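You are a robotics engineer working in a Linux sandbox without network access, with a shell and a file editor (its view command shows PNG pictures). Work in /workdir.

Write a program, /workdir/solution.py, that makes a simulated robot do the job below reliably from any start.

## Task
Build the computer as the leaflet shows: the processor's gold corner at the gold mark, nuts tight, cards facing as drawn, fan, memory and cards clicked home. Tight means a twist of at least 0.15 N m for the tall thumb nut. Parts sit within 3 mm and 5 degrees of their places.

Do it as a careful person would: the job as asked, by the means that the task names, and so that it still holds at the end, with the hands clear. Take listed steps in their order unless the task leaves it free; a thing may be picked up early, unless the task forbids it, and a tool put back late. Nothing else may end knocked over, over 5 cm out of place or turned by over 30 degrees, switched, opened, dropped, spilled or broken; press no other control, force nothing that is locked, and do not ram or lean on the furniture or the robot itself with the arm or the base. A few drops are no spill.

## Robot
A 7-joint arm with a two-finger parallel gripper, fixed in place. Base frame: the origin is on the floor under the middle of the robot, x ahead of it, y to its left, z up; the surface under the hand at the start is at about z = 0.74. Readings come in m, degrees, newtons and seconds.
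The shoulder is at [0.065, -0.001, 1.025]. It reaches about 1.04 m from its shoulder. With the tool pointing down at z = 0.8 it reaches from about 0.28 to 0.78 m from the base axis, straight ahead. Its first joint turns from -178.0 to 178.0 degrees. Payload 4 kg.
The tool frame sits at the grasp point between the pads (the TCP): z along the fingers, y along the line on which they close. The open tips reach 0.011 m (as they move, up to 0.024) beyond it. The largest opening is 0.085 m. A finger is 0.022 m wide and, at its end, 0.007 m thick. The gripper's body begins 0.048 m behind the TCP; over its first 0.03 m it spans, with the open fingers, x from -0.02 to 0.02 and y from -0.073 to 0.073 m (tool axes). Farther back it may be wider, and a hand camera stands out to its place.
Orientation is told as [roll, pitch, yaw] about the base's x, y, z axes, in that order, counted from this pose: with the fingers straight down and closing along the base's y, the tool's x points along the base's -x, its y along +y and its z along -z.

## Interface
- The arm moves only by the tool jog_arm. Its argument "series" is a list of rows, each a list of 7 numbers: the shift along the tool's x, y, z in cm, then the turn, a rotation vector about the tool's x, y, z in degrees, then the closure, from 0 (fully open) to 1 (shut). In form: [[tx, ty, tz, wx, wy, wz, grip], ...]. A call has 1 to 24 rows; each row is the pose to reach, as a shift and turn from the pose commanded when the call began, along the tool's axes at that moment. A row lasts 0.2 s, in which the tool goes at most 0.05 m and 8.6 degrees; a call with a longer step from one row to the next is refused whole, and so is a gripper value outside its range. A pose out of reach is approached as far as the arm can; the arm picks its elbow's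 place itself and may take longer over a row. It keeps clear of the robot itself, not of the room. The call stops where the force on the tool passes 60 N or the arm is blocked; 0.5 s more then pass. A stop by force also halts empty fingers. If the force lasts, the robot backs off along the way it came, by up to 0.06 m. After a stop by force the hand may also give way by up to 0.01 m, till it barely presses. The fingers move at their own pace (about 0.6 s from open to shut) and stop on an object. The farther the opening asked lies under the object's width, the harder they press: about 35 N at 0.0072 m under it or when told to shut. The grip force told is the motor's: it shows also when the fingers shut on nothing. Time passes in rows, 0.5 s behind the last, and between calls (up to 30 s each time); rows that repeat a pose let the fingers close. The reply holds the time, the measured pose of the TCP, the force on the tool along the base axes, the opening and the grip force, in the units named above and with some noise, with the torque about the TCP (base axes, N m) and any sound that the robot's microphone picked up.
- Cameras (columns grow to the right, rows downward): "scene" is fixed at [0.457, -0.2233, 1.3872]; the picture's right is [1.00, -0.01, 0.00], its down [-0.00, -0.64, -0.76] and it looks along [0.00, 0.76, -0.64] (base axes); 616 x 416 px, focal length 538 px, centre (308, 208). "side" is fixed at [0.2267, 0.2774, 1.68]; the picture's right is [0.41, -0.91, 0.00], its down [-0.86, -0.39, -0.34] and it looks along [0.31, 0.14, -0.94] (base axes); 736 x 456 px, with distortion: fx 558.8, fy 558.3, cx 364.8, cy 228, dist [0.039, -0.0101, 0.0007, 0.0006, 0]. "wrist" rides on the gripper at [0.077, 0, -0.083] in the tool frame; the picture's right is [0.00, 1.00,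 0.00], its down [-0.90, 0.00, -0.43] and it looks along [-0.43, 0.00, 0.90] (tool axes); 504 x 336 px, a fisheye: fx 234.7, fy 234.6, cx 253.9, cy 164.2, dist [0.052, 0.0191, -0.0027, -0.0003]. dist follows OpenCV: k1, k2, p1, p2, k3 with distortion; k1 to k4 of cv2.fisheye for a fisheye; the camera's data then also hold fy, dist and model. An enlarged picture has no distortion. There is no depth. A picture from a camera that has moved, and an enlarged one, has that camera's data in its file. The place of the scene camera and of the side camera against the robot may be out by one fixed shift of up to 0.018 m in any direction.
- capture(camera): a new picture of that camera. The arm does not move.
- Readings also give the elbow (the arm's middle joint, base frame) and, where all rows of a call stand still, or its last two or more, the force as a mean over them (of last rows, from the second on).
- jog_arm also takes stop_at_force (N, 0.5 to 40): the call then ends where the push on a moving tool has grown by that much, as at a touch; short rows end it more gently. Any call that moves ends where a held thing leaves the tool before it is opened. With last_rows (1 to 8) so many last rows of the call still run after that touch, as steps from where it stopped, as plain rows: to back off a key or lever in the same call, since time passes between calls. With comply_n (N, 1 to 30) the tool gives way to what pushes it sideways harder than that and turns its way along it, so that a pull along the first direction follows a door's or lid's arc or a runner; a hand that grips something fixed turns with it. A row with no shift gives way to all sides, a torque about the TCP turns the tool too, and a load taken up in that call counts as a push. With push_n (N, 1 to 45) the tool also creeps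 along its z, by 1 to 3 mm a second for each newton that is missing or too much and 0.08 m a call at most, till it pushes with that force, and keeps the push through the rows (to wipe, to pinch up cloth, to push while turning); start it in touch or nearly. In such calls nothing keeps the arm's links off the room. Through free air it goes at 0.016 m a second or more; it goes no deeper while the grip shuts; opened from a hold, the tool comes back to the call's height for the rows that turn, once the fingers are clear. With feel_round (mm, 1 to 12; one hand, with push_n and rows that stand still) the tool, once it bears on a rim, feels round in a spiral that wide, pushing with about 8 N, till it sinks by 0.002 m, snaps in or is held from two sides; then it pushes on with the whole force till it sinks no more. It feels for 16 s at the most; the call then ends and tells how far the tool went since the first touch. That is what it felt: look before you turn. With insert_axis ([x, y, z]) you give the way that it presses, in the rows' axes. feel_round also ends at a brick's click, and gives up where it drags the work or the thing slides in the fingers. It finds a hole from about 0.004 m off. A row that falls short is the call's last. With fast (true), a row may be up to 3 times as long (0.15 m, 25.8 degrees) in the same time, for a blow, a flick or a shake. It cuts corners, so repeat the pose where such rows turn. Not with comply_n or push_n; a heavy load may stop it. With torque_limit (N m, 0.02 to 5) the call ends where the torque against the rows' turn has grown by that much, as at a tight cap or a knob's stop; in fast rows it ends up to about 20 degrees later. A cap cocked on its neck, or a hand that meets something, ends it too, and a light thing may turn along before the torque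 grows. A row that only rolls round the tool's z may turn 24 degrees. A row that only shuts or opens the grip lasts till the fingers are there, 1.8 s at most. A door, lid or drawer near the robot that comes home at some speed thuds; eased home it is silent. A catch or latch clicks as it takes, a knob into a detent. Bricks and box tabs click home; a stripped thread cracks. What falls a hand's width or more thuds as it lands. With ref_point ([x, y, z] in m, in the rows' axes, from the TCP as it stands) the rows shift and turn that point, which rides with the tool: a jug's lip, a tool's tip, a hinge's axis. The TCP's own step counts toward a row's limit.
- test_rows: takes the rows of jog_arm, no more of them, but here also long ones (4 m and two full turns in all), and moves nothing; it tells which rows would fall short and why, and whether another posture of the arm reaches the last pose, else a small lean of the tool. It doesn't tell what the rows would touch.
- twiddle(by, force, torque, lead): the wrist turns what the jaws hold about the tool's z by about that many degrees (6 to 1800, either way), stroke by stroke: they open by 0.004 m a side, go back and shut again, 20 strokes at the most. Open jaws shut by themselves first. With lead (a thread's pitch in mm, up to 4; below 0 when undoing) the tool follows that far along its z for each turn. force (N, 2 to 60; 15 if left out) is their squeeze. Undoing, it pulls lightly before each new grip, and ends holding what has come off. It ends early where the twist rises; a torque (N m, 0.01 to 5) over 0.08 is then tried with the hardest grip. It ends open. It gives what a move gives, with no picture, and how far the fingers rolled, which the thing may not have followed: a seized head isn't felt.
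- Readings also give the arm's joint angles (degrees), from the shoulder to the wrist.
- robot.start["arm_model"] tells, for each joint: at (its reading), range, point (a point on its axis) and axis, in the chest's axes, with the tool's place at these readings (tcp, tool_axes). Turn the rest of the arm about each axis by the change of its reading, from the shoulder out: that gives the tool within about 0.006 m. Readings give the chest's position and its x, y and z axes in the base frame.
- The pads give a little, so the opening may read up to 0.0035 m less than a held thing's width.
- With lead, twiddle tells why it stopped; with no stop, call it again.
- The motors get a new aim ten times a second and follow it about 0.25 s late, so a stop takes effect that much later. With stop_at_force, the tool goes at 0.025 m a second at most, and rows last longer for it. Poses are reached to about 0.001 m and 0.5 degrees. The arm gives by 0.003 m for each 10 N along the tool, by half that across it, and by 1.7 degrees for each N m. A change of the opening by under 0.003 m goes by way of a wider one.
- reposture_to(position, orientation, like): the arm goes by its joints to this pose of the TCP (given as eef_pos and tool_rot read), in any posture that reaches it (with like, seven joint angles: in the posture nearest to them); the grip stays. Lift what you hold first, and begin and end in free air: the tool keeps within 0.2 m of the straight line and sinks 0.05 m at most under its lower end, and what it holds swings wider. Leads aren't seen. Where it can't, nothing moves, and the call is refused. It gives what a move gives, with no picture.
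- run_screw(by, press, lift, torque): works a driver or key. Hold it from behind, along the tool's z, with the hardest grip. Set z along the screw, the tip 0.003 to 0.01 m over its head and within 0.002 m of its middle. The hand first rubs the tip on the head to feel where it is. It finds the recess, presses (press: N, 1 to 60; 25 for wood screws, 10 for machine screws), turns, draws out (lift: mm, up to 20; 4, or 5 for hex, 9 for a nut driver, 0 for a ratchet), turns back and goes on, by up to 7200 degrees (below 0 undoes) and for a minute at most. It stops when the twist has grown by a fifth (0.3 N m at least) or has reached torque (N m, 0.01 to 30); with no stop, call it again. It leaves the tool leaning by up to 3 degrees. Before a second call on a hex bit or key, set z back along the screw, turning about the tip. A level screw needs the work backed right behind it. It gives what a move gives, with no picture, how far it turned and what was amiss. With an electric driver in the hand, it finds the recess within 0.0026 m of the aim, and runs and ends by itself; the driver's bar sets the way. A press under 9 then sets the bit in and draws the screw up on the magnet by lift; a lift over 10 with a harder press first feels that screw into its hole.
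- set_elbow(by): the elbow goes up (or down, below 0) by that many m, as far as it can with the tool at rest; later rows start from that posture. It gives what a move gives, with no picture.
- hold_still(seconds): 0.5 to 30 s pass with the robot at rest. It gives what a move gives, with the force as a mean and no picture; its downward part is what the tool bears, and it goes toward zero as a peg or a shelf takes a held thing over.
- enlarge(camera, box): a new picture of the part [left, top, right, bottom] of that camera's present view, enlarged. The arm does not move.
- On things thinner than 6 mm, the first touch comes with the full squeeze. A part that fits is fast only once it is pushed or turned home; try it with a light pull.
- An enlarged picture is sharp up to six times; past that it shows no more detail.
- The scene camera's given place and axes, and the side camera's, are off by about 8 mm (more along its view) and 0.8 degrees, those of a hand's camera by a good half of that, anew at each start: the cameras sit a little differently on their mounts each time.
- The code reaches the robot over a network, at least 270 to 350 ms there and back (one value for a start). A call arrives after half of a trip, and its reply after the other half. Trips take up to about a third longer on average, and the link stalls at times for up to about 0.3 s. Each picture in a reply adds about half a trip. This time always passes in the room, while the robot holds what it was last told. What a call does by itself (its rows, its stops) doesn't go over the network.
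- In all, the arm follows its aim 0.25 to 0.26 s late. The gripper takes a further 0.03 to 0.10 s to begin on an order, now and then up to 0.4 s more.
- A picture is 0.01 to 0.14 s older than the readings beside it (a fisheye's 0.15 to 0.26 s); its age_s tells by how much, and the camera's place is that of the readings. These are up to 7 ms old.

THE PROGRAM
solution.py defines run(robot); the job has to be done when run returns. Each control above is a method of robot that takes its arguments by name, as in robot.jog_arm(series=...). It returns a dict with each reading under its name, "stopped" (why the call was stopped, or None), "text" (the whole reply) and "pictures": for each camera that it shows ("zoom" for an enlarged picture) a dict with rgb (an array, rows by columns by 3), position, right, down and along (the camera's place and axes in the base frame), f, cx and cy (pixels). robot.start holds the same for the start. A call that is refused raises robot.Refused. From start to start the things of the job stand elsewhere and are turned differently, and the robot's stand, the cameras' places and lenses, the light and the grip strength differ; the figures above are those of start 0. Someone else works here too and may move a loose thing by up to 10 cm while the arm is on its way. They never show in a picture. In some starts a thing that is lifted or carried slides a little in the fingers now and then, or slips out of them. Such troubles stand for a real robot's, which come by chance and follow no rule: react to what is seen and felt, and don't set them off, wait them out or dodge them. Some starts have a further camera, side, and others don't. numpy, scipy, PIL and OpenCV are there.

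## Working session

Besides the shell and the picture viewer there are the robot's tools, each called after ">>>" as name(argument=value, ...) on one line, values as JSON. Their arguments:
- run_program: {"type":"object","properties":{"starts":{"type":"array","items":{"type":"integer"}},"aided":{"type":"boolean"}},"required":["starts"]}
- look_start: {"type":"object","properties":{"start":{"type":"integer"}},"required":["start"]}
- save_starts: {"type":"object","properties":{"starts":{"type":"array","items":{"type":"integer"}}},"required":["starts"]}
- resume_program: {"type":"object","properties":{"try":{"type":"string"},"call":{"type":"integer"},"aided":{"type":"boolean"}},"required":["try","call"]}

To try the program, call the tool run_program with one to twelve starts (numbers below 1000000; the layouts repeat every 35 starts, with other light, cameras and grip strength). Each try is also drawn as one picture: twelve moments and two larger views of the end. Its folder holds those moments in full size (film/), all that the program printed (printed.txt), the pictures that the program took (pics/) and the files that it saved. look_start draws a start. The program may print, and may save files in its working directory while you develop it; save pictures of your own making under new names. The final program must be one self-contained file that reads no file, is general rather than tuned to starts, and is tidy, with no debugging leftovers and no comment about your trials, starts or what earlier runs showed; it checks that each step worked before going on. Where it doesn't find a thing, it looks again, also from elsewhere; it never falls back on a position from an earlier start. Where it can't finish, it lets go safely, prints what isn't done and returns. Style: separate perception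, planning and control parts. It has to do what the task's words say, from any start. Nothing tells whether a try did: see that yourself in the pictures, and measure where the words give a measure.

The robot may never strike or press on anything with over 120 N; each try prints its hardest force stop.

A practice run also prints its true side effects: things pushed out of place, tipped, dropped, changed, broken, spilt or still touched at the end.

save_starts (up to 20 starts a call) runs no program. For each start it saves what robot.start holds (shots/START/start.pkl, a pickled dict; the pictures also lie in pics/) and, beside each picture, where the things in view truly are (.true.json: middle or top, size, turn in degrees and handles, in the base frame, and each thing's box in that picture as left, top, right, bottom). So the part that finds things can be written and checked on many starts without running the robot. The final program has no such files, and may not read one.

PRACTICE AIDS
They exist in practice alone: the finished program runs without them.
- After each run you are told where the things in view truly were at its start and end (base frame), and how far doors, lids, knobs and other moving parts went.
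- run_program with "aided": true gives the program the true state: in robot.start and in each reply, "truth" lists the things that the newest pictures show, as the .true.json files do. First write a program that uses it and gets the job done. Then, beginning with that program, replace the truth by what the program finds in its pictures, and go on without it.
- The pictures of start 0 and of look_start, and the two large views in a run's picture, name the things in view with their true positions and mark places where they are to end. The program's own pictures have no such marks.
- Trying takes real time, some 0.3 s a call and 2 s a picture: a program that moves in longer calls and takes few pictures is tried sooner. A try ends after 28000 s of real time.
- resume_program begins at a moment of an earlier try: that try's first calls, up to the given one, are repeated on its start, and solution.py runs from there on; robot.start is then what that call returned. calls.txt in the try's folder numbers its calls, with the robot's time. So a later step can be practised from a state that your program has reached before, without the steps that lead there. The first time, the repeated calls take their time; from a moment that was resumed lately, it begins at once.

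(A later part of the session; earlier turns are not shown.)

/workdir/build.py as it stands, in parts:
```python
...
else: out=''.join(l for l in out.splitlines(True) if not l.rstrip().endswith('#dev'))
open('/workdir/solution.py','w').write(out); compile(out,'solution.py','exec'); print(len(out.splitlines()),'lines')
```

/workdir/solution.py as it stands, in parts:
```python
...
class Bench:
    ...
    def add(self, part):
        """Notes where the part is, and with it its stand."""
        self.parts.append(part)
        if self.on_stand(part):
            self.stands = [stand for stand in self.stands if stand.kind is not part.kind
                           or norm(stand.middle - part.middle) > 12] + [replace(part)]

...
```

```bash
cd /workdir; python - <<'E'
import ast,re,collections
src=open('solution.py').read(); t=ast.parse(src)
names=collections.Counter(re.findall(r'[A-Za-z_]\w*',re.sub(r'""".*?"""|#.*','',src,flags=re.S) if False else src))
defs=set()
for n in ast.walk(t):
    if isinstance(n,(ast.FunctionDef,ast.ClassDef)): defs.add(n.name)
    elif isinstance(n,(ast.Import,ast.ImportFrom)): defs|={a.asname or a.name for a in n.names}
    elif isinstance(n,ast.Name) and isinstance(n.ctx,ast.Store): defs.add(n.id)
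    elif isinstance(n,ast.Attribute) and isinstance(n.ctx,ast.Store): defs.add(n.attr)
    elif isinstance(n,ast.arg): defs.add(n.arg)
print('used once:',[d for d in defs if names[d]<2])
print('no docstring:',[n.name for n in ast.walk(t) if isinstance(n,(ast.FunctionDef,ast.ClassDef)) and not ast.get_docstring(n) and not n.name.startswith('__')])
E
grep -n "^# ---" solution.py; for f in src/*.py; do awk -v f=$f 'length>120 && !/#dev$/ {print f":"FNR": "$0}' $f; done
```

```text
used once: ['scale', 'run', 'product']
no docstring: ['unit', 'wrap', 'frame', 'shift', 'turn', 'inv', 'raised', 'yaw_of', 'tilt_of', 'box', 'slab', 'cylinder', 'ring', 'card', 'pinches', 'by_the_ends', 'by_top_and_contacts', 'yaw_and_lean', 'card_seats', 'run', 'skin', 'middle', 'height', 'shape', 'middle', 'project', 'sample', 'place', 'misses', 'misses', '_picks', '_edges', '_faces', 'opening', 'release', 'level', 'on_mat', 'floors', 'fixtures', 'on_stand', 'shift_board', 'seats', 'wrist', 'azimuth', 'allows', 'outward', '_read', '_call', 'grip', 'view', 'tile_views', 'find_board_again', 'carried', 'rise', 'take', 'holds', 'locate', 'count', 'taking']
24:# ---------------------------------------------------------------- geometry
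208:# --------------------------------------------------------- the kit's shapes
388:# -------------------------------------------------------------- perception
1147:# ---------------------------------------------------------------- planning
1246:# ----------------------------------------------------------------- control
1739:# ----------------------------------------------------------------- the job
src/d1_board.py:49:             starts = (adjust([view], SOCKETS, raised(guess, height), (5, 5, 10, 2, 2, 2))[0] for height in (-8, -4, 0, 4, 8))
src/d1_board.py:50:             pose, _, support = max((adjust([view], BOARD, start, (2, 2, 3, 1, 1, 1), reaches=(4, 3, 2)) for start in starts),
src/d2_parts.py:89:             common = paints.take(locate(looks.around)[2] + looks.main_paint[sight, None] * view.depth.size).mean(1) / 255
src/d2_parts.py:132:             scores = (evidence(views, shape, tried, grain, stride)[0] - 1e4 * ~can_rest(shape, tried, relief)).reshape(-1, 12)
src/e2_grips.py:43:     return pinches(kind.foot + [0, 0, kind.height / 2], kind.height, (-half, half), (-.8, .8), 9, 10, firm=False, tipped=90)
src/e2_grips.py:188:         poses = [shift(*spot) @ raised(pose, -apply(pose, shape.corners)[:, 2].min()) for spot in spots for pose in poses]
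src/e2_grips.py:197:             return [self.seats(seat), self.on_spots(spots, np.eye(4), 30), self.on_spots(spots, on_side, 45), as_it_lies]
src/e2_grips.py:299:                     cost = relief.at(there, 15).mean() - len(slides) / 2 - min(bite, 6) + self.variety * RANDOM.random() / 3
src/e_plan.py:96:         tool = reach.facing(target, roll) @ turn('y', slant) @ shift(*-(mount[:3, 3] + distance * sight + [0, aside, 0]))
src/g_job.py:54:         """Follows the shifts that pushing gives the board. Returns the share of its edges that show where they should."""
src/g_job.py:206:         arm.move(arm.reach.drawn_in(raised(tool, max(0., height - tool[2, 3]))), opening=opening, step=25 if self.load else 40)
src/g_job.py:218:         seen, _, support = adjust([view], part.shape, part.pose, 1.5 * abs(1 - abs(part.pose[2, [0, 1, 2, 0, 1, 2]])) * [1, 1, 1, 0, 0, 0])
src/g_job.py:242:         pose = raised(load.goal.pose @ shift(*np.r_[aside, 0] @ (turn('z', -yaw_of(load.goal.pose)) @ load.goal.pose)[:3, :3]), height)
```

```bash
cd /workdir; ls; ls src dev exp; wc -l src/*.py; cat build.py
```

```text
__pycache__
build.py
dev
exp
mont.py
pics
runs
shots
solution.py
src
start0
v
dev:
__pycache__
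arm.py
ba.py
cal0.npy
data.py
dims.py
drops.py
e1.py
e2.py
e3.py
e4.py
ex.py
fits.pkl
geo.py
he0.npy
hooks.py
hsv.pkl
inhand.pkl
lay.py
m0.py
parts.py
poses.npy
red151.pkl
sh.py
show.py
sink0.npy
src_019
src_023
src_025
src_026
src_028
src_030
src_031
sub.py
t1.py
t10.py
t11.py
t12.py
t13.py
t14.py
t15.py
t16.py
t17.py
t18.py
t19.py
t2.py
t20.py
t21.py
t22.py
t23.py
t3.py
t30.py
t31.py
t32.py
t33.py
t34.py
t35.py
t36.py
t37.py
t38.py
t39.py
t4.py
t40.py
t41.py
t42.py
t43.py
t44.py
t45.py
t46.py
t47.py
t48.py
t49.py
t5.py
t50.py
t51.py
t52.py
t53.py
t54.py
t55.py
t56.py
t57.py
t58.py
t59.py
t6.py
t60.py
t7.py
t8.py
t9.py

exp:
goon.py
mix.py
old
push.py
skew.py
smoke.py

src:
__pycache__
a_geometry.py
b_kit.py
c_fit.py
d1_board.py
d2_parts.py
e2_grips.py
e_plan.py
f_arm.py
g_job.py
  205 src/a_geometry.py
  181 src/b_kit.py
  166 src/c_fit.py
   92 src/d1_board.py
  208 src/d2_parts.py
  301 src/e2_grips.py
  100 src/e_plan.py
  108 src/f_arm.py
  514 src/g_job.py
 1875 total
import glob,sys
dev='dev' in sys.argv; out=''
for f in sorted(glob.glob('/workdir/src/*.py')):
    s=open(f).read(); out+=('\n' if out else '')+s.split('#>>\n')[-1]
if dev: out+=''.join(open(f).read() for f in ['/workdir/dev/hooks.py',*sys.argv[2:]])
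else: out=''.join(l for l in out.splitlines(True) if not l.rstrip().endswith('#dev'))
open('/workdir/solution.py','w').write(out); compile(out,'solution.py','exec'); print(len(out.splitlines()),'lines')
```

```bash
cd /workdir; cat src/a_geometry.py src/b_kit.py
```

```text
"""Builds the computer that the leaflet shows.

Lengths are in mm and angles in degrees. Poses are 4 x 4 matrices in the
robot's base frame. The file has five parts: geometry, the kit's shapes,
perception, planning and control; the job itself is at the end.
"""
import re
from contextlib import suppress
from copy import copy
from dataclasses import dataclass, replace
from functools import cache, cached_property, lru_cache, partial
from itertools import chain, islice, product

import cv2
import numpy as np
from scipy.optimize import least_squares
from scipy.spatial.transform import Rotation


class Setback(Exception):
    """A step did not work as expected; it may be tried again."""


# ---------------------------------------------------------------- geometry

UP = np.array([0., 0., 1.])
norm = np.linalg.norm


def unit(v):
    return v / (norm(v, axis=-1, keepdims=True) + 1e-12)


def wrap(angle, period=360):
    return (angle + period / 2) % period - period / 2


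def frame(place=(0, 0, 0), axes=np.eye(3)):
    pose = np.zeros((*np.shape(place)[:-1], 4, 4))
    pose[..., :3, :3], pose[..., :3, 3], pose[..., 3, 3] = axes, place, 1
    return pose


def shift(x=0., y=0., z=0.):
    return frame((x, y, z))


def nudge(step):
    """The pose of a shift and a rotation vector, or the poses of many; the inverse of gap."""
    step = np.asarray(step, float)
    return frame(step[..., :3], Rotation.from_rotvec(step[..., 3:6], degrees=True).as_matrix())


def turn(axis, angle):
    return nudge(np.multiply.outer(angle, np.eye(6)[3 + 'xyz'.index(axis)]))


def inv(pose):
    return frame(-pose[:3, :3].T @ pose[:3, 3], pose[:3, :3].T)


def apply(pose, points):
    """The points as the pose places them, or as each of many poses does."""
    place = pose[:, None, :3, 3] if pose.ndim > 2 else pose[:3, 3]
    return np.asarray(points, float) @ pose[..., :3, :3].swapaxes(-1, -2) + place


def about(pivot, motion):
    """The motion, made about this point instead of the origin."""
    return shift(*pivot) @ motion @ shift(*-np.asarray(pivot))


def gap(a, b):
    """Shift and rotation vector from pose a to pose b, in the axes of a."""
    d = inv(a) @ b
    return np.r_[d[:3, 3], Rotation.from_matrix(d[:3, :3]).as_rotvec(degrees=True)]


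def raised(pose, height):
    return shift(z=height) @ pose


def yaw_of(pose):
    return np.degrees(np.arctan2(pose[1, 0], pose[0, 0]))


def tilt_of(pose):
    return np.degrees(np.arccos(np.clip(pose[2, 2], -1, 1)))


def lattice(low, high, step):
    """Points that fill the box between two corners, at most a step apart."""
    axes = [np.linspace(a, b, int(np.ceil((b - a) / step)) + 1) for a, b in zip(low, high)]
    return np.stack(np.meshgrid(*axes), -1).reshape(-1, len(axes))


class Solid:
    """A convex prism along z, with the edges and the paint that a camera can make out.

    edges names them: t(op), b(ottom), s(ides). The sides of a smooth solid show only
    as its outline; rounding is the radius of the edges. A flat one is a mere marking.
    """

    def __init__(self, outline, z0, z1, paint=None, edges='tbs', smooth=False, rounding=0., flat=False):
        here = np.array(outline, float)
        count, there = len(here), np.roll(here, -1, 0)
        way = unit(there - here)
        side, up = np.c_[way[:, 1], -way[:, 0], np.zeros(count)], np.tile(UP, (count, 1))
        low, high = np.c_[here, np.full(count, z0)], np.c_[here, np.full(count, z1)]
        kinds = {'t': (high, np.roll(high, -1, 0), up, side, True),
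                 'b': (low, np.roll(low, -1, 0), -up, side, True),
                 's': (low, high, side, np.roll(side, 1, 0), not smooth)}
        self.edges = [(*kinds[k][:4], np.full(count, kinds[k][4]), np.full(count, rounding * kinds[k][4]))
                      for k in edges]
        self.normals = np.r_[side, [UP, -UP]]
        self.levels = np.r_[(side * low).sum(1), z1, -z0]
        self.corners, self.paint, self.flat = np.r_[low, high], paint, flat

    def entry(self, eyes, rays, grown=0.):
        """After how many of its lengths each ray enters the solid; infinite if it misses."""
        room = self.levels + grown - eyes @ self.normals.T
        rate = rays @ self.normals.T
        reach = room / np.where(rate == 0, 1e-12, rate)
        enter, leave = np.where(rate < 0, reach, 0).max(-1), np.where(rate >= 0, reach, np.inf).min(-1)
        return np.where(enter < leave, enter, np.inf)

    def distance(self, points):
        """A lower bound of the distance to each point; negative inside."""
        return (points @ self.normals.T - self.levels).max(-1)

    @cached_property
    def skin(self):
        """Points all over the solid's bounding box."""
        low, high = self.corners.min(0), self.corners.max(0)
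        points = lattice(low, high, max(3, (high - low).max() / 20))
        return points[((points == low) | (points == high)).any(1)]


def box(x0, x1, y0, y1, z0, z1, paint=None, **options):
    x0, x1, y0, y1 = *sorted((x0, x1)), *sorted((y0, y1))
    return Solid([(x0, y0), (x1, y0), (x1, y1), (x0, y1)], z0, z1, paint, **options)


def slab(x, y, length, width, z0, z1, paint=None, **options):
    return box(x - length / 2, x + length / 2, y - width / 2, y + width / 2, z0, z1, paint, **options)


def cylinder(x, y, radius, z0, z1, paint=None, facets=32, **options):
    a = np.arange(facets) * 2 * np.pi / facets
    return Solid(np.c_[x + radius * np.cos(a), y + radius * np.sin(a)], z0, z1, paint, smooth=True, **options)


def ring(x, y, radius, z, facets=24):
    return cylinder(x, y, radius, z - .1, z, facets=facets, edges='t', flat=True)


class Shape:
    """Solids together, with their edges cut into sample points."""

    def __init__(self, solids, step=1.):
        self.solids, self.step = solids, step
        self.bodies = [solid for solid in solids if not solid.flat]
        self.corners = np.concatenate([solid.corners for solid in self.bodies])
        self.size = np.ptp(self.corners, axis=0)
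        self.middle = self.corners.min(0) + self.size / 2
        self.radius = norm(self.corners - self.middle, axis=1).max()

    @cached_property
    def skin(self):
        return np.concatenate([solid.skin for solid in self.bodies])

    @cached_property
    def edges(self):
        """For each edge point: its place and direction, its two faces, whether it is sharp, and its rounding."""
        start, end, *rest = (np.concatenate(column) for column in zip(*(e for s in self.solids for e in s.edges)))
        counts = np.maximum(1, norm(end - start, axis=1) // self.step).astype(int)
        edge = np.repeat(np.arange(len(counts)), counts)
        share = np.concatenate([(np.arange(n) + .5) / n for n in counts])
        return start[edge] + (end - start)[edge] * share[:, None], unit(end - start)[edge], *(r[edge] for r in rest)

    def seen_from(self, eye):
        """The edge points that show from there, their directions, and how much each counts."""
        points, ways, face1, face2, sharp, rounding = self.edges
        sight = eye - points
        front1, front2 = (face1 * sight).sum(1) > 0, (face2 * sight).sum(1) > 0
        shown = (front1 != front2) | (front1 & front2 & sharp)
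        for solid in self.bodies:
            shown[shown] = solid.entry(eye, -sight[shown], -.05) > 1
        outline, corner = (front1 != front2)[shown], (face1 + face2)[shown]
        broadside = np.cross(ways[shown], unit(sight[shown]))
        across = unit(broadside) * np.sign((broadside * corner).sum(1))[:, None]
        bulge = np.where(outline[:, None], across, unit(corner)) - corner
        return (points[shown] + rounding[shown, None] * bulge, ways[shown],
                np.where(outline, 1, .6) * norm(broadside, axis=1))


@dataclass(eq=False)
class Thing:
    """A shape somewhere."""
    shape: Shape
    pose: np.ndarray

    @property
    def middle(self):
        return apply(self.pose, self.shape.middle)
from a_geometry import *
#>>

# --------------------------------------------------------- the kit's shapes
# The board's frame lies under its middle, x along the card slots and y towards the socket.
# A part's frame lies in the middle of its top (the heat sink's: of its plate), a card's front is -y.

@dataclass(frozen=True)
class Paint:
    """A colour as ranges of hue, saturation and value, and how much an area of it tells."""
    hue: tuple = (0, 360)
    saturation: tuple = (0, 1)
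    value: tuple = (.1, 1)
    worth: float = 1.


GOLD, MARK = Paint((30, 75), (.22, 1), (.25, 1), 3), Paint((36, 62), (.45, 1), worth=3)
WHITE = Paint(saturation=(0, .25), value=(.45, 1))
DARK = Paint(value=(0, .33), saturation=(0, .5))
IVORY = np.array([1.04, 1, .92])
COPPER, ORANGE = Paint((5, 29), (.42, 1), worth=.5), Paint((5, 33), (.55, 1))

CORNERS = ((-1, -1), (1, -1), (1, 1), (-1, 1))
TABLE_TOP, BOARD_TOP, SLOT_TOP, STUD_TOP, HOLDER_TOP, PEDESTAL_TOP = -11., 18.2, 24.5, 37., 6.5, 10.
SOCKET = shift(0, 32)
STUDS = [SOCKET @ shift(36 * i, 36 * j) for i, j in CORNERS]
SLOTS = {  # colour: (x, y, length in x, length in y) of each slot, and its red, green and blue
    'white': ([(x, 32, 7.85, 70.4) for x in (-66, -90, 66, 90)], (190, 185, 165)),
    'red': ([(-40, -38, 76.3, 7.85)], (150, 25, 35)),
    'yellow': ([(-62, -72, 32.4, 7.85)], (170, 135, 30)),
    'blue': ([(66, -38, 24.3, 7.85)], (30, 70, 140)),
    'purple': ([(66, -72, 28.3, 7.85)], (80, 40, 120))}
SOCKETS = Shape([slab(0, 32, 46.7, 46.7, BOARD_TOP, 22.9, edges='t'),
                 *(slab(*slot, BOARD_TOP, SLOT_TOP, edges='t') for slots, _ in SLOTS.values() for slot in slots)], 2.)
BOARD = Shape([*SOCKETS.solids, slab(0, 0, 199.6, 175.6, 16.6, BOARD_TOP, edges='t'),
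               slab(0, 0, 214.8, 189.8, 0, 10, edges='')], 2.)
FITTINGS = Shape([slab(0, 81, 46, 7, BOARD_TOP, 28),
                  *(cylinder(*stud[:2, 3], radius, BOARD_TOP, top, facets=8)
                    for stud in STUDS for radius, top in ((3, STUD_TOP), (6, 26.5)))])
MAT = Shape([box(-280, 268, -190, 115, TABLE_TOP, 0, edges='t')], 4.)
BENCH_AREA = np.array([(-480, -215), (380, 200)])
BEHIND_MAT = shift(0, 150, TABLE_TOP) @ turn('x', -17)  # room is left there for the leaflet, which leans back
LEAFLET = Shape([box(-250, 300, 0, 150, 0, 340)])


@dataclass(eq=False)
class Kind:
    """A kind of part."""
    name: str
    shape: Shape
    symmetry: float  # the least turn about z after which it is the same
    stand: Shape = None  # what it comes on, in its own frame
    contacts: Solid = None  # a card's tongue

    @property
    def height(self):
        return -self.shape.corners[:, 2].min()

    @property
    def perch(self):
        """How high its stand keeps it over the mat."""
        return -self.stand.corners[:, 2].min() - self.height if self.stand else 0.

    @cached_property
    def as_delivered(self):
        """A card with its holder; any other part by itself."""
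        return replace(self, shape=Shape(self.shape.solids + self.stand.solids)) if self.contacts else self

    @property
    def foot(self):
        """The middle of its lower end."""
        return np.array([self.contacts.corners[:, 0].mean() if self.contacts else 0, 0, -self.height])

    def misfit(self, place, pose):
        """The shift and the angle by which the part at this pose is off from the place."""
        off, middle = inv(place) @ pose, self.shape.middle
        yaw = wrap(yaw_of(off), self.symmetry) if self.symmetry else 0
        return apply(off, middle) - middle, np.hypot(tilt_of(off), yaw)


def card(name, paint, size, contacts, holder, fronts=(), marks=(), middle=0., rounding=0.):
    length, thickness, height = size
    tongue = slab(middle, 0, contacts, 1.6, -height - 5, -height, GOLD, edges='bs')
    solids = [slab(0, 0, length, thickness, -height, 0, paint, rounding=rounding), tongue,
              *(box(x0, x1, y, -thickness / 2, z0, z1, paint, rounding=r) for x0, x1, y, z0, z1, r in fronts),
              *(box(x0, x1, y - .1, y, z0, z1, mark, edges='', flat=True) for x0, x1, y, z0, z1, mark in marks)]
    return Kind(name, Shape(solids), 360 if marks or fronts else 180,
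                Shape([slab(middle, 0, *holder, -height - HOLDER_TOP, -height, DARK, rounding=.6)]), tongue)


PROCESSOR = Kind('processor', Shape([
    slab(0, 0, 37.4, 37.4, -6.1, 0, rounding=.5),
    Solid([(-15.9, -4.8), (-4.8, -15.9), (15.9, -15.9), (15.9, 15.9), (-15.9, 15.9)], 0, .1, WHITE, 't', flat=True),
    Solid([(-18.7, -18.7), (-2, -18.7), (-18.7, -2)], 0, .2, MARK, edges='', flat=True)]), 360,
    Shape([slab(0, 0, 20, 20, -6.1 - PEDESTAL_TOP, -6.1)]))
SINK = Kind('heat sink', Shape([slab(0, 0, 85.5, 85.5, -3, 0, COPPER), slab(0, 0, 49.6, 50, 0, 24, edges='t'),
                                *(ring(36 * i, 36 * j, 3.4, 0, 16) for i, j in CORNERS)], 1.5), 180)
NUT = Kind('thumb nut', Shape([cylinder(0, 0, 11.1, -11.8, 0), cylinder(0, 0, 4.9, -28, -11.8, edges='s'),
                               cylinder(0, 0, 6.1, -42.7, -28)]), 0, Shape([slab(0, 0, 4, 4, -42.7, -34.7)]))
FAN = Kind('fan', Shape([slab(0, 0, 50.1, 50.1, -15, 0, ORANGE, rounding=2.2), ring(0, 0, 22.9, 0, 48),
                         cylinder(0, 0, 22, 0, .1, DARK, edges='', flat=True)]), 90)
MEMORY = card('memory module', Paint((162, 208), (.5, 1)), (67.7, 6, 25.5), 63, (77.2, 14.3), rounding=.9)
BLUE = card('blue flash drive', Paint((213, 232), (.45, 1)), (28, 8, 38.1), 17, (41, 24.3),
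            marks=[(-10.2, 10.2, -4, -21.5, -5, WHITE)], rounding=.9)
RED = card('red graphics card', Paint((-45, 8), (.3, 1)), (109.7, 1.6, 52), 69, (93, 24.3),
           [(-45.9, 49.9, -11.8, -52, -2.2, 1.8)], [(x - 18, x + 18, -11.8, -43, -7, DARK) for x in (-25, 25)], -6)
PURPLE = card('purple radio card', Paint((238, 295), (.3, 1)), (29.8, 1.6, 32), 21, (45, 24.3),
              [(-8, 8, -4.8, -15, -3.1, .5), (-13, 13, -4.8, -32, -17.5, 0)], [(-8, 8, -4.8, -15, -3.1, None)])
YELLOW = card('yellow sound card', Paint((29, 58), (.5, 1)), (79.8, 1.6, 40), 25, (49, 24.3),
              [(-25.8, 33.2, -4.8, -21.7, -2.4, .3), (-34.5, 34.5, -6.8, -39.2, -26.7, 0)], middle=-12)


@dataclass(eq=False)
class Part:
    """A part where it was last seen; merit tells how well it matched."""
    kind: Kind
    pose: np.ndarray
    merit: float = 1.
    seated: bool = False
    fast: bool = False  # it was heard to click or felt to be tight
    handled: bool = False

    @property
    def shape(self):
        return self.kind.shape

    @property
    def middle(self):
        return apply(self.pose, self.shape.middle)


# The hand, in the tool's frame.
FLIP = frame(axes=np.diag([-1., 1., -1.]))
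WIDEST = 85.3


def tip_depth(opening):
    """How far the finger tips reach beyond the tool's point."""
    return np.interp(opening, [0, 8.6, 21, 34, 42, 51, 68, 85], [24.3, 24.6, 24.4, 23.5, 22.6, 20.9, 17.1, 11.1])


@cache
def hand_shape(opening):
    """The hand with its camera, which is the last solid."""
    tip, half = tip_depth(opening), opening / 2
    solids = [box(-38, 38, -45, 45, -260, -75), box(-20, 20, -73, 73, -80, -48)]
    for side in (-1, 1):
        solids += [box(-11, 11, side * half, side * (half + 7.5), tip - 38, tip),
                   box(-9, 9, side * half, side * (half + 13), tip - 38, tip - 6),
                   box(-15, 15, side * half, side * (half + 25), tip - 45, tip - 28),
                   box(-20, 20, side * (half - 8), side * (half / 2 + 46), -60, tip - 45)]
    return Shape([*solids, box(30, 97, -22, 22, -125, -70)])


class Relief:
    """How high the things stand over each mm of the bench, in the mat's frame."""
    CORNER, CELLS = np.array([-600, -400]), np.array([1200, 800])

    def __init__(self, mat, things, heights=np.full(CELLS[::-1], TABLE_TOP, 'f4')):
        self.mat, self.heights, self.spread = mat, heights.copy(), {}
        for thing in things:
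            pose = inv(mat) @ thing.pose
            for solid in thing.shape.bodies:
                cells = apply(pose, solid.corners)[:, :2] - self.CORNER
                low, high = (np.clip(c, 0, self.CELLS).astype(int) for c in (cells.min(0), cells.max(0) + 2))
                x, y = np.meshgrid(*map(np.arange, low + self.CORNER, high + self.CORNER))
                drop = solid.entry(apply(inv(pose), np.dstack([x, y, np.full(x.shape, 500)])), -pose[2, :3])
                patch = self.heights[low[1]:high[1], low[0]:high[0]]
                np.maximum(patch, 500 - drop, out=patch)

    def at(self, points, margin=0):
        """The greatest height within the margin of each point of the mat's frame."""
        if margin not in self.spread:
            self.spread[margin] = cv2.dilate(self.heights, np.ones((2 * margin + 1,) * 2, 'u1'))
        column, row = (np.clip(points[..., k] - self.CORNER[k] + .5, 0, self.CELLS[k] - 1).astype('i4') for k in (0, 1))
        return self.spread[margin].take(row * self.CELLS[0] + column)

    def room(self, poses, points, margin):
        """For each pose of a cloud of points, how far it could sink before it came down on something."""
        points = apply(inv(self.mat) @ poses, points)
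        return (points[..., 2] - self.at(points, margin)).min(-1, initial=np.inf)
```

```bash
cd /workdir; cat src/c_fit.py src/d1_board.py
```

```text
from a_geometry import *
#>>

# -------------------------------------------------------------- perception

def opponent(rgb):
    """Log brightness and two colour differences, in which light and colour cast are mere offsets."""
    log = np.log(rgb.astype('f4') + 20)
    return np.stack([log.mean(-1), 1.5 * (log[..., 0] - log[..., 1]), 1.5 * (log[..., 1] - log[..., 2])], -1)


def edge_field(image, blur):
    """The image's edges, spread by the blur, as vectors up to 127 long at twice the angle of their normals."""
    root = 16 * np.sqrt(image.astype('f4') + 10)
    dx, dy = (cv2.Sobel(root, cv2.CV_32F, *order) / 8 for order in ((1, 0), (0, 1)))
    doubled = ((dx + 1j * dy) ** 2).sum(-1)
    slope = 16 * np.sqrt(doubled)
    crest = cv2.Canny(slope.real.astype('i2'), slope.imag.astype('i2'), 30, 30, L2gradient=True) > 0
    doubled *= crest / (abs(doubled) + 25)
    spread = 2.5 * blur * cv2.GaussianBlur(np.dstack([doubled.real, doubled.imag]), (0, 0), blur)
    return (127 * spread / np.maximum(1, norm(spread, axis=-1, keepdims=True))).astype('i1')


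def paint_field(colours, paint, blur=1):
    """How much of the paint shows around each pixel, out of 255."""
    least, most = np.transpose([np.array(paint.hue) / 2, 255 * np.array(paint.saturation), 255 * np.array(paint.value)])
    mask = cv2.inRange(colours, least, most) | cv2.inRange(colours, least + [180, 0, 0], most + [180, 0, 0])
    return cv2.GaussianBlur(mask, (0, 0), blur)


class View:
    """A picture with its camera. told is the camera's pose as reported, pose the corrected one."""

    def __init__(self, picture, gains=(1., 1., 1.)):
        self.model, self.size = picture.get('model'), np.array(picture['rgb'].shape[1::-1])
        self.rgb = picture['rgb']  #dev
        self.focal = np.array([picture['f'], picture.get('fy', picture['f'])])
        self.centre = np.array([picture['cx'], picture['cy']]) - .5
        self.lens = np.array(picture.get('dist', ()))
        left, _, right = np.linalg.svd(np.array([picture[k] for k in ('right', 'down', 'along')]).T)
        self.told = self.pose = frame(1000 * np.array(picture['position']), left @ right)
        self.smooth = cv2.GaussianBlur(picture['rgb'], (0, 0), .7)
        self.field = cache(partial(edge_field, self.smooth))
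        self.depth = np.pad(np.full(self.size[::-1] - 4, np.inf, 'f2'), 2)  # how far each pixel sees
        self.balance(gains)

    def balance(self, gains):
        """Judges paints after these gains on red, green and blue have taken out the colour cast."""
        colours = cv2.cvtColor(cv2.transform(self.smooth, np.diag(gains)), cv2.COLOR_RGB2HSV)
        self.painted = lru_cache(4)(partial(paint_field, colours))

    def pixels(self, points):
        """Where points given in the camera's frame show."""
        if self.model == 'fisheye':
            angle = np.minimum(np.arctan2(norm(points[..., :2], axis=-1, keepdims=True), points[..., 2:]), 1.5)
            flat = unit(points[..., :2]) * angle * np.polyval([*self.lens[::-1], 1], angle ** 2)
        else:
            flat = points[..., :2] / np.maximum(points[..., 2:], 1)
            if self.lens.size:
                flat = flat * np.polyval([*self.lens[1::-1], 1], np.minimum((flat ** 2).sum(-1, keepdims=True), 1))
        return flat * self.focal + self.centre

    def project(self, points):
        return self.pixels(apply(inv(self.pose), points))

    def scale(self, point):
        """Pixels to the mm at this point."""
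        return self.focal[0] / norm(self.pose[:3, 3] - point)

    def screened(self, things, grown):
        """This enlarged picture with the things in it known, so that nothing is sought in or behind them."""
        view = copy(self)
        view.depth = self.depth.copy()
        for thing in things:
            local = inv(self.pose) @ thing.pose
            for solid in thing.shape.bodies:
                corners = apply(local, solid.corners)
                pixels, pad = self.pixels(corners), 2 * abs(grown) * self.focal / max(corners[:, 2].min(), 20)
                low, high = (np.clip(p, 0, self.size).astype(int) for p in (pixels.min(0) - pad, pixels.max(0) + pad))
                if corners[:, 2].max() < 1 or (high <= low).any():
                    continue
                grid = np.stack(np.meshgrid(*(np.arange(a, b, 2) + .5 for a, b in zip(low, high))), -1)
                rays = np.dstack([(grid - self.centre) / self.focal, np.ones(grid.shape[:2])]) @ local[:3, :3]
                patch = view.depth[low[1]:high[1], low[0]:high[0]]
                depth = solid.entry(inv(local)[:3, 3], rays, grown).repeat(2, 0).repeat(2, 1)
                np.minimum(patch, depth[:patch.shape[0], :patch.shape[1]], out=patch)
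        return view

    def shows(self, points, margin=2):
        """Which points lie in the picture and are not behind a known thing."""
        local = apply(inv(self.pose), points)
        pixels = self.pixels(local)
        inside = ((pixels > margin) & (pixels < self.size - 1 - margin)).all(-1)
        column, row = np.clip(pixels.round(), 0, self.size - 1).astype(int).T
        return inside & (local[..., 2] < self.depth[row, column])

    def sample(self, pixels, image=None):
        pixels = pixels.astype('f4')
        return cv2.remap(self.smooth if image is None else image, pixels[..., 0], pixels[..., 1],
                         cv2.INTER_CUBIC, borderMode=cv2.BORDER_REPLICATE).astype('f4')

    def edges(self, shape, pose, margin=2):
        """The shape's edge points in view: own coordinates, pixels, normals, and how much each counts."""
        points, ways, worth = shape.seen_from(apply(inv(pose), self.pose[:3, 3]))
        keep = self.shows(apply(pose, points), margin)
        pixels = self.project(apply(pose, points[keep]))
        along = self.project(apply(pose, points[keep] + .1 * ways[keep])) - pixels
        return points[keep], pixels, unit(along)[:, ::-1] * [-1, 1], worth[keep]


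def match_edges(view, shape, pose, reach):
    """Pairs each edge point of the shape with the picture's edge within reach pixels of it."""
    points, pixels, normals, worth = view.edges(shape, pose, reach + 3)
    if not len(points):
        return points, pixels, normals, np.zeros(0)
    offsets, along = np.arange(-reach - 1, reach + 1.01, .5), normals[:, ::-1] * [1, -1]
    line = pixels[:, None] + offsets[:, None] * normals[:, None]
    profile = sum(view.sample(line + k * along[:, None]) for k in (-1.5, 0, 1.5)) / 3
    slope = norm(profile[:, 2:] - profile[:, :-2], axis=2)
    before, peak, after, offsets = slope[:, :-2], slope[:, 1:-1], slope[:, 2:], offsets[2:-2]
    merit = np.where((peak > before) & (peak >= after) & (peak > 3),
                     np.sqrt(peak) * np.exp(-.5 * (offsets / (.6 * reach)) ** 2), 0)
    best = np.arange(len(points)), merit.argmax(1)
    before, peak, after = before[best], peak[best], after[best]
    offset = offsets[best[1]] + .25 * (before - after) / np.minimum(before - 2 * peak + after, -1e-6)
    weight = (merit[best] > 0) * np.minimum(peak, 20) / 20 * worth
    return points, pixels + (offset * (weight > 0))[:, None] * normals, normals, weight


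def adjust(views, shape, pose, freedom, reaches=(12, 8, 6, 4, 3, 2), mount_freedom=()):
    """Moves the shape, and if asked the camera on its mount, till its edges lie on those in the views.

    The freedoms tell how far each of the six coordinates is expected to be out; one of 0 is held.
    Returns the pose, the camera's correction and the share of edge points that lie on an edge.
    """
    freedom = np.r_[freedom, mount_freedom]
    stiffness, change = np.diag(1 / (freedom + 1e-6) ** 2), np.zeros(len(freedom))
    cameras, support = [view.pose for view in views], 0.

    def place(x):
        if len(mount_freedom):
            for view, camera in zip(views, cameras):
                view.pose = camera @ nudge(x[6:])
        return pose @ about(shape.middle, nudge(x[:6]))

    def misses(x):
        at = place(x)
        return np.concatenate([((view.project(apply(at, points)) - found) * normals).sum(1)
                               for view, (points, found, normals, _) in zip(views, pairs)])

    for reach in reaches:
        at = place(change)
        pairs = [match_edges(view, shape, at, reach) for view in views]
        strength, miss = np.concatenate([p[3] for p in pairs]), misses(change)
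        if len(miss) < 20:
            support = 0.
            break
        slopes = np.stack([(misses(change + d) - miss) / .01 for d in .01 * np.eye(len(change))], 1)
        step = np.zeros(len(change))
        for k in range(8):
            weight = strength / (1 + ((miss + slopes @ step) / max(.5, .5 * reach * .7 ** k)) ** 2)
            step = -np.linalg.solve(slopes.T @ (slopes * weight[:, None]) + stiffness,
                                    slopes.T @ (weight * miss) + stiffness @ change)
        change += step
        support = np.mean((strength > 0) & (abs(miss + slopes @ step) < 1.2))
    return place(change), nudge(np.r_[change[6:], np.zeros(6)]), support
from c_fit import *
from b_kit import *
#>>

def board_pattern():
    """The board from above at 1 mm a pixel, with zero mean."""
    x, y = np.meshgrid(*[np.arange(-150, 151)] * 2)
    paint = np.tile(np.float32((20, 65, 45)), (*x.shape, 1))
    patches = [(slot, colour) for slots, colour in SLOTS.values() for slot in slots]
    patches += [((0, 32, 47, 47), SLOTS['white'][1]), ((0, 32, 38, 38), SLOTS['yellow'][1])]
    for (x0, y0, length, width), colour in patches:
        paint[(abs(x - x0) < length / 2) & (abs(y - y0) < width / 2)] = colour
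    pattern, inside = opponent(cv2.GaussianBlur(paint, (0, 0), 2.5)), (abs(x) < 103) & (abs(y) < 88)
    return (pattern - pattern[inside].mean(0)) * inside[..., None]


def spot_board(view, around, span, yaws, grain):
    """Correlates the board's pattern with the picture laid flat. Returns the score and the board's pose."""
    steps = np.arange(-span - 150, span + 150, grain)
    x, y = np.meshgrid(around[0] + steps, around[1] + steps)
    pixels = view.project(np.stack([x, y, np.full(x.shape, around[2] + SLOT_TOP - 2)], -1))
    flat = opponent(view.sample(pixels, cv2.GaussianBlur(view.smooth, (0, 0), 1)))
    window, size, pattern = (int(190 / grain) | 1,) * 2, int(300 / grain) | 1, board_pattern()
    contrast = window[0] * np.sqrt((cv2.blur(flat ** 2, window) - cv2.blur(flat, window) ** 2).sum(-1).clip(0) + .03)
    inner, best = np.s_[size // 2:-(size // 2), size // 2:-(size // 2)], (-1., None)
    for yaw in yaws:
        warp = cv2.getRotationMatrix2D((150, 150), -float(yaw), 1 / grain) + [0, 0, size // 2 - 150]
        template = cv2.warpAffine(pattern, warp, (size, size))
        score = cv2.matchTemplate(flat, template / np.linalg.norm(template), cv2.TM_CCORR) / contrast[inner]
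        at = np.unravel_index(score.argmax(), score.shape)
        if score[at] > best[0]:
            best = score[at], shift(x[inner][at], y[inner][at], around[2]) @ turn('z', yaw)
    return best


def calibrate(views, board):
    """The board's pose and the correction of the camera's reported pose, from views at several angles."""
    corners = np.array([(90 * i, 70 * j, SLOT_TOP) for i, j in CORNERS])
    guesses = [spot_board(view, board[:3, 3], 30, yaw_of(board) + np.arange(-5, 6), 1.5)[1] for view in views]

    def misses(x):
        points = apply(board @ nudge([*x[:3], 0, 0, x[3]]), corners)
        return np.r_[np.ravel([view.pixels(apply(inv(view.told @ nudge(x[4:])), points)) - pixels
                               for view, pixels in seen]), .02 * x[4:]]

    for _ in range(2):
        seen = []
        for view, guess in zip(views, guesses):
            starts = (adjust([view], SOCKETS, raised(guess, height), (5, 5, 10, 2, 2, 2))[0] for height in (-8, -4, 0, 4, 8))
            pose, _, support = max((adjust([view], BOARD, start, (2, 2, 3, 1, 1, 1), reaches=(4, 3, 2)) for start in starts),
                                   key=lambda fit: fit[2])
            if support > .6:
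                seen.append((view, view.project(apply(pose, corners))))
        if len(seen) < 4:
            raise Setback('the board is not clear in enough views')
        x = least_squares(misses, np.zeros(10), loss='soft_l1').x
        for view in views:
            view.pose = view.told @ nudge(x[4:])
        board, more, support = adjust(views, BOARD, board @ nudge([*x[:3], 0, 0, x[3]]),
                                      (2, 2, 2, 0, 0, 1), (4, 3, 2, 2), (2, 2, 2, 1, 1, 1))
        guesses = [board] * len(views)
    note('calibrated', gap(np.eye(4), board), gap(np.eye(4), nudge(x[4:]) @ more), support)  #dev
    if support < .8:
        raise Setback('the views of the board disagree')
    return board, nudge(x[4:]) @ more


def white_balance(views, board):
    """The gains on red, green and blue that make the memory slots show in their own ivory."""
    rims = apply(board, np.concatenate([lattice((x + side, y - 30, SLOT_TOP), (x + side, y + 30, SLOT_TOP), 4)
                                        for x, y, _, _ in SLOTS['white'][0] for side in (-2.8, 2.8)]))
    colours = 1 + np.concatenate([view.sample(view.project(rims)[None])[0, view.shows(rims)] for view in views])
    return np.clip(IVORY / np.median(colours / colours[:, 1:2], 0), .75, 1.3)


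class Eye:
    """The wrist camera."""

    def __init__(self, robot, arm):
        self.robot, self.arm = robot, arm
        self.whole = View(robot.capture(camera='wrist')['pictures']['wrist'])
        self.mount, self.correction, self.gains = inv(arm.pose) @ self.whole.told, np.eye(4), np.ones(3)

    def look(self, target, radius):
        """An enlarged picture of what lies within the radius of the target, with the hand in it known."""
        local = apply(inv(self.arm.pose @ self.mount @ self.correction), target)
        half = np.clip(self.whole.focal[0] * np.arctan(radius / norm(local)), 42, 160)
        centre = np.clip(self.whole.pixels(local), half, self.whole.size - half)
        corners = [int(c) for c in (*(centre - half), *(centre + half))]
        view = View(self.robot.enlarge(camera='wrist', box=corners)['pictures']['zoom'], self.gains)
        view.pose, view.tool = view.told @ self.correction, view.told @ inv(self.mount)
        return view.screened([Thing(Shape(hand_shape(round(self.arm.opening)).solids[:-1]), view.tool)], .7)
```

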